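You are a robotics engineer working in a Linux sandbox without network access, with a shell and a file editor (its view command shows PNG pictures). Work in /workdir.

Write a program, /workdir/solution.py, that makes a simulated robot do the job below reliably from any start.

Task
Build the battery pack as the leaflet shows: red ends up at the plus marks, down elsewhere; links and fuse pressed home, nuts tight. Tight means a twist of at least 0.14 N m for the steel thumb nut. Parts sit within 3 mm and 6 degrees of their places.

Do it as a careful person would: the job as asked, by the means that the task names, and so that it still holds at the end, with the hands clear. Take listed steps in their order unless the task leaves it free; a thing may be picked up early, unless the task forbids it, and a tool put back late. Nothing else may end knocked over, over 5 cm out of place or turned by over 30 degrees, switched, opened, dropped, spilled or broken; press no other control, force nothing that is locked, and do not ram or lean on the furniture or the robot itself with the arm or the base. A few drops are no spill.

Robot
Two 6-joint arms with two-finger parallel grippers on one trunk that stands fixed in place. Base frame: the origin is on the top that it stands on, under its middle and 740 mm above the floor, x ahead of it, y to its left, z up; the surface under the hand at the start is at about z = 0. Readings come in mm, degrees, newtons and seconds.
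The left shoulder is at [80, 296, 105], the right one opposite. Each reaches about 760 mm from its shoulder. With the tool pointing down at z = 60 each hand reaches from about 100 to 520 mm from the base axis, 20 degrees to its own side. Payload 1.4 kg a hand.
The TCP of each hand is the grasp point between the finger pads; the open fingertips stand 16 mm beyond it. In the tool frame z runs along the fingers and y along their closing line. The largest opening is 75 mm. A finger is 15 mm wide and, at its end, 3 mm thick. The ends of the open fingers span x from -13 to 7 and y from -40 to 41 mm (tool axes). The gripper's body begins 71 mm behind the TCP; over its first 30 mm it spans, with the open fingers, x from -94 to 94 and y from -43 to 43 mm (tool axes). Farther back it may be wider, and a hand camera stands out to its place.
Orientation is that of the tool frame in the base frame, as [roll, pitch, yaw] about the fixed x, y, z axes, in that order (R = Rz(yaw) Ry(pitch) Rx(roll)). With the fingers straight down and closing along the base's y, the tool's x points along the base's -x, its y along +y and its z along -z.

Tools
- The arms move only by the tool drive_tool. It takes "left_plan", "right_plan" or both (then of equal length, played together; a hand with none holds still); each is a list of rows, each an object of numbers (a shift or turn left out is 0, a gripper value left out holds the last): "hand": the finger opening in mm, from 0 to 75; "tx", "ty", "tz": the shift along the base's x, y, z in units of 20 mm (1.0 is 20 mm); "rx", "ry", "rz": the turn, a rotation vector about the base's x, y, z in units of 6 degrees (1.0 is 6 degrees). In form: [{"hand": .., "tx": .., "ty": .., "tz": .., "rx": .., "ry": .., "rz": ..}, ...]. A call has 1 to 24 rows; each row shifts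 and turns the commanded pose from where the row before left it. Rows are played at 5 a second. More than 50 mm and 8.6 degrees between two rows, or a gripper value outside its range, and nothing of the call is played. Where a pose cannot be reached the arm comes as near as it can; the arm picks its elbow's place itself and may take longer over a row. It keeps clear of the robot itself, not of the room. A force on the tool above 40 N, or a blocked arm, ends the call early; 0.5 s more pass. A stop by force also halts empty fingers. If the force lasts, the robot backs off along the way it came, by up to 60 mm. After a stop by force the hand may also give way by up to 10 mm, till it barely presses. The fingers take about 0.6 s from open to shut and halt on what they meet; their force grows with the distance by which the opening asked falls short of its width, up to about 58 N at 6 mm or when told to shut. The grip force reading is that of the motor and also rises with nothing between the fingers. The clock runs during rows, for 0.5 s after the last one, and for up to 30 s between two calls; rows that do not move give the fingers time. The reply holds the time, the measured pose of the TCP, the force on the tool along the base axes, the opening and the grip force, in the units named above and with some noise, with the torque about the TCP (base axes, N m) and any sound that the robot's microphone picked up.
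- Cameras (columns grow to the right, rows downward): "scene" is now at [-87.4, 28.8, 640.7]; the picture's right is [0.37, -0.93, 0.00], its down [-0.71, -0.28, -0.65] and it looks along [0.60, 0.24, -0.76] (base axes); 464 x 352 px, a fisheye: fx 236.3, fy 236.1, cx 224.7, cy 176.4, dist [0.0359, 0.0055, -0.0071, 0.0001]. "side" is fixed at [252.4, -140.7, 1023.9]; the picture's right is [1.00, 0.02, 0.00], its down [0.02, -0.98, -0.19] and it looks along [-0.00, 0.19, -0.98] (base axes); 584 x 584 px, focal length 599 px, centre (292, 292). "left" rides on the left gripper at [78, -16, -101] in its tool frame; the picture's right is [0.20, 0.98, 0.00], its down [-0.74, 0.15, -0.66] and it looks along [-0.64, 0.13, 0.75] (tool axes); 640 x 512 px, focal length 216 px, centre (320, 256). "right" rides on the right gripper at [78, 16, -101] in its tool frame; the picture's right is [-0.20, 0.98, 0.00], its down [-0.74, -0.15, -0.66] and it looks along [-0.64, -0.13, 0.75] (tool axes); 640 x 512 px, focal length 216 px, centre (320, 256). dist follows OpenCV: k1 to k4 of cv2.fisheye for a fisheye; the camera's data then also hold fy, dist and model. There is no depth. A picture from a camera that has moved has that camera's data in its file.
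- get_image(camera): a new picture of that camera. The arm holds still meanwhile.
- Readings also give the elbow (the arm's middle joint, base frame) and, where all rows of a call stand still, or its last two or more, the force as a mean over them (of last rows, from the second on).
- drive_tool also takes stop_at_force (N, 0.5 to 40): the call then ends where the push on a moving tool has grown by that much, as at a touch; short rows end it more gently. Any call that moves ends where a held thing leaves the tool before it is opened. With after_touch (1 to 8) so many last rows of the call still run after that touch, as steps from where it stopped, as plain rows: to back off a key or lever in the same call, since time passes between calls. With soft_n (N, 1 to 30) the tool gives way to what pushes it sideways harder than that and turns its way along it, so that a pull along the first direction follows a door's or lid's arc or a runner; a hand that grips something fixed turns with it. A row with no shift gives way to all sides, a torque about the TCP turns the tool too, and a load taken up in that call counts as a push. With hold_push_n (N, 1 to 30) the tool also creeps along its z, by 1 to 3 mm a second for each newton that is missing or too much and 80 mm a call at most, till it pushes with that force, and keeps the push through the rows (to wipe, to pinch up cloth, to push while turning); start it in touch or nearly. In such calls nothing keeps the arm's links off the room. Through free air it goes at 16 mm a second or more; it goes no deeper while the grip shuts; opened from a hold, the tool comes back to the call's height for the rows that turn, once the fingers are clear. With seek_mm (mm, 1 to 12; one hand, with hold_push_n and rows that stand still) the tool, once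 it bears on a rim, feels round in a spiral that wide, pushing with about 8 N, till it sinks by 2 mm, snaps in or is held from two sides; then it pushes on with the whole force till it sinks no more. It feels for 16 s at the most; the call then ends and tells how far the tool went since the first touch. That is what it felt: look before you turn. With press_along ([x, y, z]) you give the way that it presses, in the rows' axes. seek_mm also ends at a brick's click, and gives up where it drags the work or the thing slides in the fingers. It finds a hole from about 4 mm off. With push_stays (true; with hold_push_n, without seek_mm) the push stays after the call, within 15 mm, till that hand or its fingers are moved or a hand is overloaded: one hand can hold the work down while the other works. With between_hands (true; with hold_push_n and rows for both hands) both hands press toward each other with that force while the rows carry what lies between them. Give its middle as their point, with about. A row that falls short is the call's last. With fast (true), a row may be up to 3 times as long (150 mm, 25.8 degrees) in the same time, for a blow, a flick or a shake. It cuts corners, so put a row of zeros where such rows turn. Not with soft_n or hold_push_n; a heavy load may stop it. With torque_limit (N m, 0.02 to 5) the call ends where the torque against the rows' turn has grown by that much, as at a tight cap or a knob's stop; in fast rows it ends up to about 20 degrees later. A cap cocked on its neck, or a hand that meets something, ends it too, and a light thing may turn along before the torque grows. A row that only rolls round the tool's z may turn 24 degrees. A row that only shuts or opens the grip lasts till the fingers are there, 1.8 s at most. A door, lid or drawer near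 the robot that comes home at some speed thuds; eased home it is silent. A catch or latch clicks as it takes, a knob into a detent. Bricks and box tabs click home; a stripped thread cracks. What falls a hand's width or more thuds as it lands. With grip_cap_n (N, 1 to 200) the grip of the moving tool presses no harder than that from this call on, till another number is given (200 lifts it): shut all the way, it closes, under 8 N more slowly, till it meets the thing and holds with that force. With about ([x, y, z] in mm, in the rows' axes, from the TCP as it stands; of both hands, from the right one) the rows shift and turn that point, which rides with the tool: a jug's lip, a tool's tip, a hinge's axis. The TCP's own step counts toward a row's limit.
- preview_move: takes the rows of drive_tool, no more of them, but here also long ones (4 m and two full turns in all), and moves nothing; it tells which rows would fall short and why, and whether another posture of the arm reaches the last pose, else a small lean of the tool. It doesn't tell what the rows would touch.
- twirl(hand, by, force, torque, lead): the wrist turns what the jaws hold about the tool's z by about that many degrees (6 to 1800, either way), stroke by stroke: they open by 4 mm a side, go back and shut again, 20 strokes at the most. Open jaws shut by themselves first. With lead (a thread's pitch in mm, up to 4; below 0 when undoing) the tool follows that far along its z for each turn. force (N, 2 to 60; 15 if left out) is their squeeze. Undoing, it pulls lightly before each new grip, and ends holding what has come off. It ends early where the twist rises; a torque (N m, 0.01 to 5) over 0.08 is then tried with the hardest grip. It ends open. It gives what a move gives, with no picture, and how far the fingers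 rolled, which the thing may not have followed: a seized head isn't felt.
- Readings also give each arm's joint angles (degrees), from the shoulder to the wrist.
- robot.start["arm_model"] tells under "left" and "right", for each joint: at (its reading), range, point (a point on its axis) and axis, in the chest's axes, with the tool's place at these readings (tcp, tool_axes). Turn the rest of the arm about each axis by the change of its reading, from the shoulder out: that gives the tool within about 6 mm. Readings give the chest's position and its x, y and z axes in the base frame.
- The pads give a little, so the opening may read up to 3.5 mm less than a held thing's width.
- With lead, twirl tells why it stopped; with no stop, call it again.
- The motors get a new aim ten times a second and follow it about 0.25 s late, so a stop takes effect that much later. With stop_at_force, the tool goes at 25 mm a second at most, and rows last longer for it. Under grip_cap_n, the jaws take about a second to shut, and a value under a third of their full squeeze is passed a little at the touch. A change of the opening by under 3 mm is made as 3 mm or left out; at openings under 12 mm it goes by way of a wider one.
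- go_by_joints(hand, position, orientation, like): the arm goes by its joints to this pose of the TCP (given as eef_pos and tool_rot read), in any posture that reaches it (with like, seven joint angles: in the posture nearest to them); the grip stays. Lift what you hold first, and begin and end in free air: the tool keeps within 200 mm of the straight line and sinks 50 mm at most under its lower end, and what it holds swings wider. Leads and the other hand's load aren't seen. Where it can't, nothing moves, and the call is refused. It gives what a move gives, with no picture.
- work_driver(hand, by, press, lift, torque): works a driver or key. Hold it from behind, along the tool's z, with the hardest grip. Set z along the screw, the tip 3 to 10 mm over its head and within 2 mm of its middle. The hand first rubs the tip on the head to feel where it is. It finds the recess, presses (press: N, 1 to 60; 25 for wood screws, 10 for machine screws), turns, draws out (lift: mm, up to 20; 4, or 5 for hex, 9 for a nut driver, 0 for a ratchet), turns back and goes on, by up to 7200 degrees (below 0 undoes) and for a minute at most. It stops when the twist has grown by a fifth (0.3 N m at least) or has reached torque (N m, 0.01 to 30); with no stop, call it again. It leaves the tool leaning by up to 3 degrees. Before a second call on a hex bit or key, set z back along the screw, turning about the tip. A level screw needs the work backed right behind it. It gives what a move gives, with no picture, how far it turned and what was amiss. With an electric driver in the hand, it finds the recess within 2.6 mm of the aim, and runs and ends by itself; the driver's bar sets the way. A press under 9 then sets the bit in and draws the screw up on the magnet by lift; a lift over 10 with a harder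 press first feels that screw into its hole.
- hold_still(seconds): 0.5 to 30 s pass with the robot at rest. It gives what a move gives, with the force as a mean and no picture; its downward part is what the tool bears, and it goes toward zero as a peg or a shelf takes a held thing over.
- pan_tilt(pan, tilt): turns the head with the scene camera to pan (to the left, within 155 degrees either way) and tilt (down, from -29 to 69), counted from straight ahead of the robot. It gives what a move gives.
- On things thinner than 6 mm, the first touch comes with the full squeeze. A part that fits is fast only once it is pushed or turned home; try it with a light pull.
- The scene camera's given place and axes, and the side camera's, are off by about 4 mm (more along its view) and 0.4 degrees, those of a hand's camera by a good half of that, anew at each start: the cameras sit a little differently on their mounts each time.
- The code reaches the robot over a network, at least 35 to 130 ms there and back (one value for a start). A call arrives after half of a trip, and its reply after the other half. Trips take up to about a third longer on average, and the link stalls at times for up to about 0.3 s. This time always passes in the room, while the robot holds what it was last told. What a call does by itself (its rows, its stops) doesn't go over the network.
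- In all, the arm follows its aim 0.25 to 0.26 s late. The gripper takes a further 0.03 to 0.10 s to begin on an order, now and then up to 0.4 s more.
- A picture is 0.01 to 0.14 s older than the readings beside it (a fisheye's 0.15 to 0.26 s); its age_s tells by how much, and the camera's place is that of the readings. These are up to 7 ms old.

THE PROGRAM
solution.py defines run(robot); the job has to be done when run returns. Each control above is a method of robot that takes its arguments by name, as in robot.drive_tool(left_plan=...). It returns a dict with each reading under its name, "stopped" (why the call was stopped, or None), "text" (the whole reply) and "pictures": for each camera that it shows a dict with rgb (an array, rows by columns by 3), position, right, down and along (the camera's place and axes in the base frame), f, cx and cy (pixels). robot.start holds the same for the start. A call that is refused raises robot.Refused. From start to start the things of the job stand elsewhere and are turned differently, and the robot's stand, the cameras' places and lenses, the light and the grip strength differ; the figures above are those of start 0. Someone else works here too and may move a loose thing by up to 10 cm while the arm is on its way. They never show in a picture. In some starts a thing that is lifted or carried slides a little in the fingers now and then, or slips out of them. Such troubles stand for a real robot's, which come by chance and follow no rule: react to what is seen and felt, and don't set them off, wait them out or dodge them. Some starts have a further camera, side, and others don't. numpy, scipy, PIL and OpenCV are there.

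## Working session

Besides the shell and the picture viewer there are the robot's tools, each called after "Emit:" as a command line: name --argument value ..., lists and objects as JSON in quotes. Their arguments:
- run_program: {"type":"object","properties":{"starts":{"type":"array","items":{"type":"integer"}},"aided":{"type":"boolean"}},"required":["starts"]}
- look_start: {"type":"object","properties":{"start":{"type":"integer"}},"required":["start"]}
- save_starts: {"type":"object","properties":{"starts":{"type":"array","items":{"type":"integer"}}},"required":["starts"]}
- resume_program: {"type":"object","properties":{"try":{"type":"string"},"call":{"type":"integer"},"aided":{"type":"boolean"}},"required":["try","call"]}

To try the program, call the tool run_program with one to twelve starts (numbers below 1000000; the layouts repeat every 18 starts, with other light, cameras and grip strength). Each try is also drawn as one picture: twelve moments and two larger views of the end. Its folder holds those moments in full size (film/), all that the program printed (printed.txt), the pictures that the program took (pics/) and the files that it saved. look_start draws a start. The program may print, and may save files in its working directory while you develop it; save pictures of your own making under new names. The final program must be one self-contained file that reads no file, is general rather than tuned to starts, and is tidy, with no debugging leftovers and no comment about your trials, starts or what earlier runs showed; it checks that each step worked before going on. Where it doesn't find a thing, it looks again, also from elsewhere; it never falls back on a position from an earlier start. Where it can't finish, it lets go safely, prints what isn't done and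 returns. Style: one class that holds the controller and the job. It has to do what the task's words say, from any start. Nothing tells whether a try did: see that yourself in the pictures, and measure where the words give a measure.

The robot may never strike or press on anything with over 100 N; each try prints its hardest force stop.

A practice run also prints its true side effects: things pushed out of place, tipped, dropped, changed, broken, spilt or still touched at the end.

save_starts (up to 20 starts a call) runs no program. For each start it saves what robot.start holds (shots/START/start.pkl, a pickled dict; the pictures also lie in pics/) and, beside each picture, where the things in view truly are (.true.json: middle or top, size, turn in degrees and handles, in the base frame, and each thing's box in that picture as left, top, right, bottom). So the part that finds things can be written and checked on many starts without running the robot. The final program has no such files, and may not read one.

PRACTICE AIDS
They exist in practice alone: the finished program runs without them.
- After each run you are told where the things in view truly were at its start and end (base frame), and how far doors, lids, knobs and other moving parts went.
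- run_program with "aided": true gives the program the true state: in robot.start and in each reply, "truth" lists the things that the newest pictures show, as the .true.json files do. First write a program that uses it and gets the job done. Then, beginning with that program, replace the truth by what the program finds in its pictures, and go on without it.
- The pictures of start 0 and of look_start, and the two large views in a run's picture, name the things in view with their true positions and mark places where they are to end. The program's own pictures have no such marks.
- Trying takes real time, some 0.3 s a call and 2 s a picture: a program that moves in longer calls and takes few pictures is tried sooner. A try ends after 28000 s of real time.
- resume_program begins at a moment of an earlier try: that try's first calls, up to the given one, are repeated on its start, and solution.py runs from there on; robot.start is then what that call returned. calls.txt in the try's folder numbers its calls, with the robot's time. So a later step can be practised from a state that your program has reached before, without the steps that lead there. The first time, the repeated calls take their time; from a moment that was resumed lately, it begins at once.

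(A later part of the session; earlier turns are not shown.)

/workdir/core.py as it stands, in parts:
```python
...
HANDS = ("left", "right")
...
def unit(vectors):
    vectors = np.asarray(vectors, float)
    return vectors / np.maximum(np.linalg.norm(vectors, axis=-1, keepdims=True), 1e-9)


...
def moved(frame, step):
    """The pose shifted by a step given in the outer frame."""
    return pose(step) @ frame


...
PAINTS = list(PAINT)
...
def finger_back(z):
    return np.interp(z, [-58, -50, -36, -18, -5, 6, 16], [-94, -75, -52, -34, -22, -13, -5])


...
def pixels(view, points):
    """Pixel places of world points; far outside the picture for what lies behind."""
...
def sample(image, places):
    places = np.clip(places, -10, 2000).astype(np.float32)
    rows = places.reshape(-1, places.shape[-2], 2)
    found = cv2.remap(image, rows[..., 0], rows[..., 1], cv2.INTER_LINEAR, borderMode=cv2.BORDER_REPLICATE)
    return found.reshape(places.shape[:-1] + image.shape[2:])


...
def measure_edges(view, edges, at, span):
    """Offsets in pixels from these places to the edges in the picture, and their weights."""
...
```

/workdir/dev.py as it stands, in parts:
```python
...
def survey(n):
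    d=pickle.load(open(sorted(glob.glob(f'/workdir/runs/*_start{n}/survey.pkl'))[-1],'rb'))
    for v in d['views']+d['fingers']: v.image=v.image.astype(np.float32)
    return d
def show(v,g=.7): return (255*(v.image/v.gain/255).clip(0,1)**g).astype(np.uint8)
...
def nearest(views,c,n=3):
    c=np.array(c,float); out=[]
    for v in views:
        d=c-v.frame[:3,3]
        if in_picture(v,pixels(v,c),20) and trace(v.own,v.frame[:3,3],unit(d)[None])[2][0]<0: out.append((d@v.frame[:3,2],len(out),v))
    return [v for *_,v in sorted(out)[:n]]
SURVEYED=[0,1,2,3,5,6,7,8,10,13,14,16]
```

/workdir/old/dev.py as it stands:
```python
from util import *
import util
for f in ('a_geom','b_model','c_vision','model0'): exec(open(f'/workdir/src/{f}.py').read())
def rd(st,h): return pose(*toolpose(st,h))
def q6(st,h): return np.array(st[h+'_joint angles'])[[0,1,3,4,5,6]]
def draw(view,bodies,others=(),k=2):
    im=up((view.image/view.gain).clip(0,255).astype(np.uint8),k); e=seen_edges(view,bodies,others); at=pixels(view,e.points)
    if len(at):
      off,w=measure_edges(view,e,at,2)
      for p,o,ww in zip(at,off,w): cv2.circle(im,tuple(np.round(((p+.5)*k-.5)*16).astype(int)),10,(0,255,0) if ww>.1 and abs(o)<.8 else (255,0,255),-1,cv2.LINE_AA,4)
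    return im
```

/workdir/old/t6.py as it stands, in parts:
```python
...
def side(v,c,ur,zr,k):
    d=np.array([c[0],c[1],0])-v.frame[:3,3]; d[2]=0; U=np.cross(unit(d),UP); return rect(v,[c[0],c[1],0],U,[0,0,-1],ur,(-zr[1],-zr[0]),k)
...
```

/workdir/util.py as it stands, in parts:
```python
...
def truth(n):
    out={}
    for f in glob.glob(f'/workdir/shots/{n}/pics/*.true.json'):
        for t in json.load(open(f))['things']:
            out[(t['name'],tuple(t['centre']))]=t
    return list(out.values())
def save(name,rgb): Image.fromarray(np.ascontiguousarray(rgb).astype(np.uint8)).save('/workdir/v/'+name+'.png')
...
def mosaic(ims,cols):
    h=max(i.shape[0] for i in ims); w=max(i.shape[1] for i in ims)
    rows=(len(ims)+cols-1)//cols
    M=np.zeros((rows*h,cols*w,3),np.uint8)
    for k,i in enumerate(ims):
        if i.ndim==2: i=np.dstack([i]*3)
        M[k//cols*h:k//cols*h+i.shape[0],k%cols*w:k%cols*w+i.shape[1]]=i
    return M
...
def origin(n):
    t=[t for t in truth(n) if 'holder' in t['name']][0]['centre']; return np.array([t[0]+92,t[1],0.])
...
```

View /workdir/v/a.png

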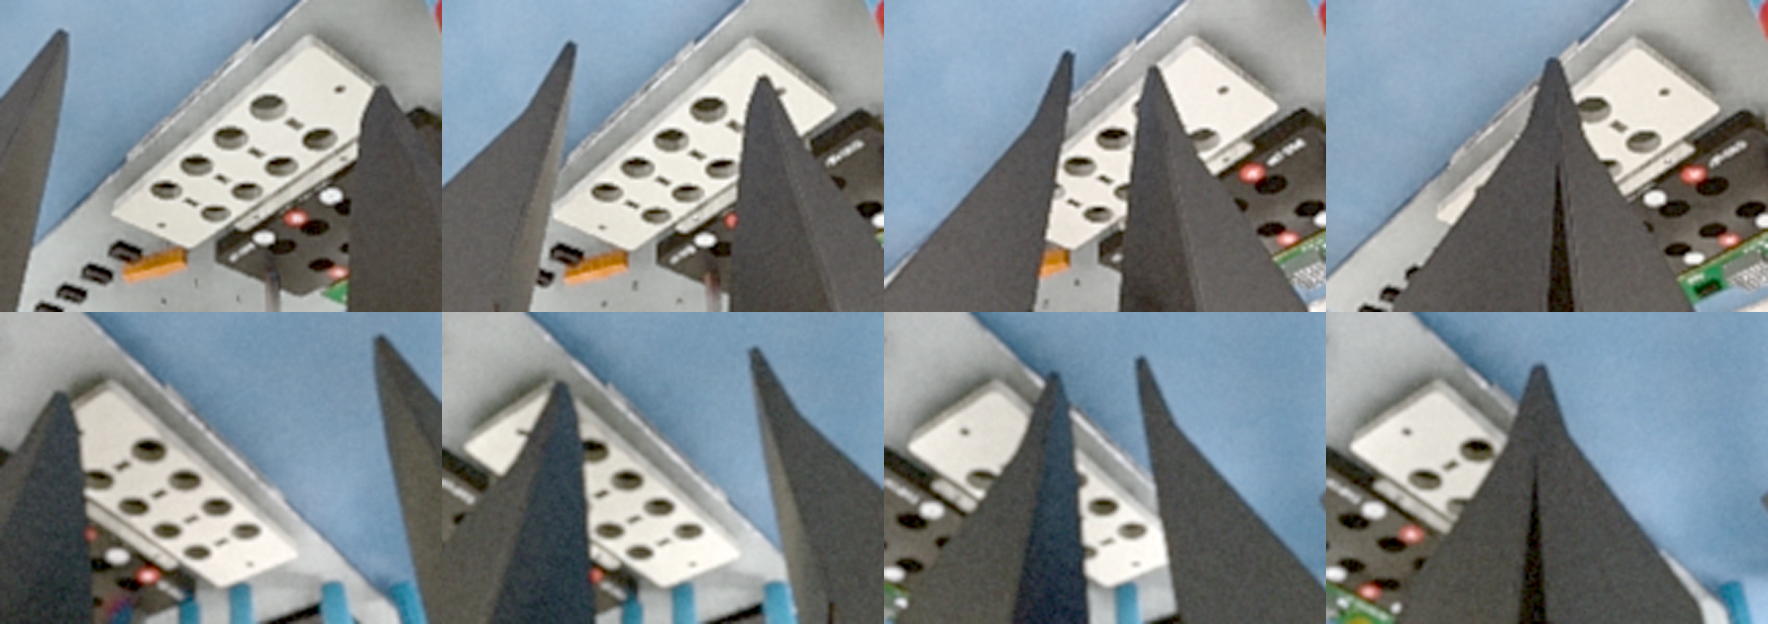

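```bash
cd /workdir; cat > t8.py <<'E'
from dev import *
np.set_printoptions(precision=2)
Z=np.array([16,12,6,0,-5,-15,-25.]); K=len(Z)
# params: outer x(K), outer y(K), inner x(K), inner y(K), tipz, tipx
p=np.r_[np.full(K,6.),np.interp(Z,[-30,-5,16],[15,6,1.8]),finger_back(Z),np.zeros(K),16,6]
def lines(p,w):
    zs=np.arange(14.5,-24,-1.2); out=[]
    for s in (-1,1):
        def curve(z,a,b): return np.c_[np.interp(-z,-Z,p[a*K:a*K+K]),s*(w/2+np.interp(-z,-Z,p[b*K:b*K+K])),z]
        out.append((curve(zs,0,1),curve(zs-.3,0,1),np.tile([0,s,0],(len(zs),1))))
        if w>40: z=zs[zs>-8]; out.append((curve(z,2,3),curve(z-.3,2,3),np.tile([0,-s,0],(len(z),1))))
        tip=np.array([[p[-1],s*(w/2+.7),p[-2]]]); out.append((np.repeat(tip,4,0),np.repeat(tip+(0,.3,0),4,0),np.tile([0,0,1],(4,1))))
    return [np.vstack(c) for c in zip(*out)]
cams=[]
for n in SURVEYED:
    d=survey(n)
    for h in HANDS: cams.append((n,h,d['arms'][h].given_mount,[v for v in d['fingers'] if v.hand==h and abs(v.width-18)>3]))
off=np.zeros((len(cams),3)); NP=len(p)
for it,span in enumerate((8,6,4,3,3,2,2,2)):
    H=np.zeros((NP+off.size,)*2); g=np.zeros(len(H)); res=[]
    for c,(n,h,M,vs) in enumerate(cams):
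        for v in vs:
            v.frame=moved(M,off[c]); P,Q,O=lines(p,v.width); at=pixels(v,P); nm=unit((pixels(v,Q)-at)[:,::-1]*(1,-1)); nm*=np.sign(((pixels(v,P+.3*O)-at)*nm).sum(1))[:,None]
            e=SimpleNamespace(normal=nm,before=np.full(len(P),PAINTS.index('hand')),after=np.full(len(P),PAINTS.index('plate')),clean=np.ones(len(P),bool))
            o,w=measure_edges(v,e,at,span); w=w/(1+(o/(.35*span))**2)**2
            J=np.zeros((len(P),len(H)))
            for k in range(NP): q=p.copy(); q[k]+=.01; J[:,k]=((pixels(v,lines(q,v.width)[0])-at)*nm).sum(1)*100
            for k in range(3): J[:,NP+3*c+k]=((pixels(v,P-.01*np.eye(3)[k])-at)*nm).sum(1)*100
            H+=(J.T*w)@J/.4**2; g+=J.T@(w*o)/.4**2; res.append(o[w>.1])
    H[NP:,NP:]+=np.eye(off.size)/4; g[NP:]-=off.ravel()/4; H[:NP,:NP]+=np.eye(NP)*(50 if it<2 else .5)
    H[NP-2,NP-2]+=1e4; g[NP-2]+=1e4*(16-p[-2]); H[0,0]+=1e4;H[NP-1,NP-1]+=1e4;H[0,NP-1]-=1e4;H[NP-1,0]-=1e4; g[0]+=1e4*(p[-1]-p[0]); g[NP-1]-=1e4*(p[-1]-p[0])
    d=np.linalg.solve(H,g); p+=d[:NP]; off+=d[NP:].reshape(-1,3); r=np.concatenate(res); print(len(r),np.median(abs(r)).round(3),end='; ')
print(); print(p[:-2].reshape(4,K),p[-2:]); print(off.mean(0),off.std(0)); 
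for c,(n,h,M,vs) in enumerate(cams[:10]): print(n,h,M[:3,3],off[c],survey(n)['arms'][h].flaws[24:27])
E
python t8.py
```

```text
4906 1.639; 5799 0.581; 5916 0.356; 5911 0.307; 5948 0.294; 5796 0.288; 5798 0.279; 5813 0.278; 
[[  5.31   7.81   7.85   7.92   7.85   8.05   8.18]
 [  1.53   1.79   2.93   3.96   4.82   6.65  10.71]
 [  2.41  -4.82  -9.57 -15.09 -19.79 -28.07 -41.  ]
 [ -0.28  -0.55  -0.68  -0.73  -0.45   0.02   0.  ]] [16.    5.31]
[-0.21 -0.76  0.33] [2.07 1.55 2.81]
0 left [  78.12  -15.81 -101.43] [-1.5  -2.54 -0.99] [-1.15 -2.99 -0.42]
0 right [  77.54   17.62 -100.58] [-0.38 -1.06  2.74] [-0.91 -0.78  2.2 ]
1 left [  77.89  -15.86 -101.08] [-1.85 -0.84  1.01] [-1.8  -1.09  0.47]
1 right [  77.55   17.81 -100.27] [ 0.89 -2.68 -1.91] [ 0.64 -2.23 -0.29]
2 left [  78.07  -15.79 -101.12] [ 0.93 -0.7   3.14] [ 0.1  -0.8   1.71]
2 right [  77.54   17.46 -100.87] [ 2.18 -2.98 -8.85] [ 0.22 -4.67 -0.83]
3 left [  78.36  -16.33 -101.35] [-1.72  1.53  3.42] [-1.71  0.71  1.18]
3 right [  77.62   17.56 -100.7 ] [ 0.46 -0.78 -0.54] [ 0.95 -0.03 -0.65]
5 left [  78.18  -15.76 -101.16] [ 2.38 -3.14  0.24] [ 2.59 -2.94 -0.15]
5 right [  77.64   17.72 -100.68] [-0.56 -1.27  2.4 ] [-0.19 -0.51  2.12]
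```

```bash
cd /workdir; python - <<'E'
s=open('t8.py').read()
s=s.replace("abs(v.width-18)>3","v.width>3")
s=s.replace("off=np.zeros((len(cams),3))","off=np.array([survey(n)['arms'][h].flaws[24:27] for n,h,_,_ in cams])")
s=s.replace("Z=np.array([16,12,6,0,-5,-15,-25.])","Z=np.array([16,13,8,2,-5,-12,-18,-25.])").replace("np.interp(Z,[-30,-5,16],[15,6,1.8]),finger_back(Z)","np.interp(Z,[-25,-15,16],[10.7,6.6,1.5]),finger_back(Z)+3").replace("np.full(K,6.)","np.full(K,7.5)").replace(",16,6]",",16,7.5]")
s=s.replace("res.append(o[w>.1])","res.append(o[w>.1]); ALL.setdefault((it,h,round(v.width/5)),[]).append(np.where(w>.05,o,np.nan))").replace("cams=[]","cams=[]; ALL={}").replace("(8,6,4,3,3,2,2,2)","(5,4,4,3,3,2,2,2)")
s+='''
import warnings; warnings.simplefilter('ignore'); np.set_printoptions(precision=1)
for k,v in ALL.items():
    if k[0]==7: m=np.nanmedian(v,0); print(k,m[:len(m)//2:3],m[len(m)//2::3],'%.2f'%np.nanmedian(abs(v-m)))
'''
open('t8.py','w').write(s)
E
python t8.py
```

```text
5219 0.905; 6180 0.207; 6168 0.128; 6052 0.122; 6208 0.119; 5937 0.113; 5979 0.112; 5944 0.111; 
[[  4.48   6.32   6.01   6.05   6.04   6.06   6.42   6.23]
 [  2.83   2.92   4.03   5.07   6.33   7.51   9.42  12.61]
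 [ -0.65  -6.36 -10.32 -15.75 -22.18 -27.81 -31.   -38.  ]
 [  0.31   0.09   0.02  -0.01   0.29   0.83   0.     0.  ]] [16.    4.48]
[ 0.06 -0.86 -0.68] [2.08 1.69 2.05]
0 left [  78.12  -15.81 -101.43] [-1.17 -3.08 -2.53] [-1.15 -2.99 -0.42]
0 right [  77.54   17.62 -100.58] [-0.08 -0.56  1.37] [-0.91 -0.78  2.2 ]
1 left [  77.89  -15.86 -101.08] [-1.68 -1.33 -0.32] [-1.8  -1.09  0.47]
1 right [  77.55   17.81 -100.27] [ 1.36 -2.66 -1.26] [ 0.64 -2.23 -0.29]
2 left [  78.07  -15.79 -101.12] [ 1.36 -1.15  1.61] [ 0.1  -0.8   1.71]
2 right [  77.54   17.46 -100.87] [ 0.76 -4.97 -1.56] [ 0.22 -4.67 -0.83]
3 left [  78.36  -16.33 -101.35] [-1.36  1.12  2.1 ] [-1.71  0.71  1.18]
3 right [  77.62   17.56 -100.7 ] [ 0.99 -0.21 -2.36] [ 0.95 -0.03 -0.65]
5 left [  78.18  -15.76 -101.16] [ 2.86 -3.72 -1.53] [ 2.59 -2.94 -0.15]
5 right [  77.64   17.72 -100.68] [-0.2  -0.77  0.88] [-0.19 -0.51  2.12]
(7, 'left', 15) [ 0.2  0.   0.  -0.  -0.  -0.1 -0.   0.  -0.1  0.   0.   0.1 -0.  -0.  -0.  -0.1 -0.  -0.  -0.1] [ 0.4 -0.   0.1  0.1  0.1  0.   0.1  0.2  0.1  0.  -0.  -0.1  0.1 -0.  -0.   0.1  0.   0.1 -0.6] 0.09
(7, 'left', 9) [-0.1  0.  -0.1 -0.1 -0.  -0.1 -0.1  0.  -0.2  0.1 -0.1 -0.   0.   0.1 -0.1  0.  -0.  -0.   0.1] [ 0.2 -0.1  0.   0.  -0.  -0.  -0.1  0.   0.   0.   0.1  0.  -0.1  0.  -0.1  0.1  0.  -0.1 -0.2] 0.09
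(7, 'left', 4) [ 0.1  0.2  0.   0.   0.1 -0.   0.   0.1 -0.1  0.1  0.   0.3  0.3] [ 0.2 -0.1 -0.1 -0.1 -0.1 -0.1 -0.   0.  -0.1  0.   0.   0.1  0.1] 0.07
(7, 'right', 15) [ 0.3  0.   0.2  0.1  0.1  0.1  0.1  0.1  0.1  0.   0.  -0.1 -0.   0.1 -0.1  0.   0.   0.1 -0.2] [ 0.  -0.  -0.1 -0.  -0.  -0.   0.   0.1 -0.1  0.  -0.   0.1  0.   0.1 -0.   0.1  0.1  0.  -0.2] 0.08
(7, 'right', 9) [ 0.3 -0.1 -0.1 -0.  -0.   0.  -0.   0.1 -0.2  0.1 -0.1 -0.   0.  -0.1 -0.   0.1 -0.1 -0.  -0.1] [ 0.3  0.1 -0.  -0.   0.   0.  -0.  -0.  -0.2  0.1  0.  -0.2  0.   0.   0.   0.1  0.   0.1 -0. ] 0.11
(7, 'right', 4) [ 0.3 -0.  -0.  -0.  -0.1 -0.  -0.1 -0.1 -0.2 -0.  -0.  -0.2 -0.2] [ 0.1  0.2  0.   0.1  0.1  0.1  0.1  0.1 -0.1  0.2  0.1  0.1  0.1] 0.08
```

```bash
cd /workdir
python - <<'E'
from dev import *
# colour statistics at true places
S={}
for n in SURVEYED:
    d=survey(n); O=origin(n)
    for t in truth(n):
        c=np.array(t['centre'])-O; k=t['name'].split()[-1]; pts=[]
        if k=='cell' and t['tilt']==0: pts=[('red',c+(0,0,26)),('cell',c+(0,0,5))]
        if k=='link': pts=[('orange',c)]
        if k=='spacer': pts=[('black',c)]
        if k=='board' and t['tilt']==0: pts=[('green',c+(10,25,-5)),('green',c+(10,-60,-5))]
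        if k=='holder': pts=[('white',c+(0,60,4)),('mat',np.array([-160,30,0.])),('mat',np.array([-20,-295,0.])),('plate',np.array([60,-110,10.])),('plate',np.array([-60,-110,10.])),('base',np.array([0,0,27.]))]
        for name,p in pts:
            for v in nearest(d['views'],p,5): S.setdefault(name,[]).append(sample(v.image,pixels(v,p[None]))[0]/v.gain)
np.set_printoptions(precision=2)
for k,v in S.items():
    v=np.array(v); s=v.sum(1); print(k,len(v),np.median(v,0).round(),'sum',np.percentile(s,[5,50,95]).round(),'r',np.percentile(v[:,0]/s,[5,50,95]),'g',np.percentile(v[:,1]/s,[5,50,95]),'b',np.percentile(v[:,2]/s,[5,50,95]))
d=survey(2)
save('a',mosaic([show(v,.9)[:330:,:].copy() for v in d['views'][1:17:1] if True][0:15],3))
E
```

```text
red 399 [181.  54.  39.] sum [185. 287. 530.] r [0.34 0.67 0.85] g [0.12 0.19 0.34] b [0.04 0.14 0.32]
cell 399 [ 45. 116. 150.] sum [184. 314. 429.] r [0.07 0.14 0.72] g [0.16 0.37 0.4 ] b [0.11 0.49 0.54]
white 60 [232. 231. 213.] sum [513. 677. 811.] r [0.32 0.35 0.36] g [0.33 0.34 0.35] b [0.3  0.31 0.33]
mat 119 [ 81. 114. 145.] sum [222. 341. 423.] r [0.21 0.24 0.36] g [0.31 0.33 0.34] b [0.32 0.43 0.45]
plate 120 [143. 143. 140.] sum [310. 425. 551.] r [0.32 0.33 0.35] g [0.33 0.34 0.34] b [0.32 0.33 0.34]
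base 60 [30. 28. 25.] sum [ 48.  82. 150.] r [0.33 0.37 0.41] g [0.32 0.34 0.36] b [0.25 0.29 0.34]
black 120 [10.  8.  5.] sum [  1.  24. 127.] r [nan nan nan] g [nan nan nan] b [nan nan nan]
orange 213 [200. 104.  23.] sum [173. 334. 459.] r [0.5  0.63 0.7 ] g [0.28 0.31 0.32] b [0.   0.07 0.2 ]
green 90 [ 7. 93. 40.] sum [110. 140. 280.] r [0.01 0.05 0.34] g [0.35 0.66 0.7 ] b [0.26 0.29 0.32]<stdin>:17: RuntimeWarning: invalid value encountered in divide
```

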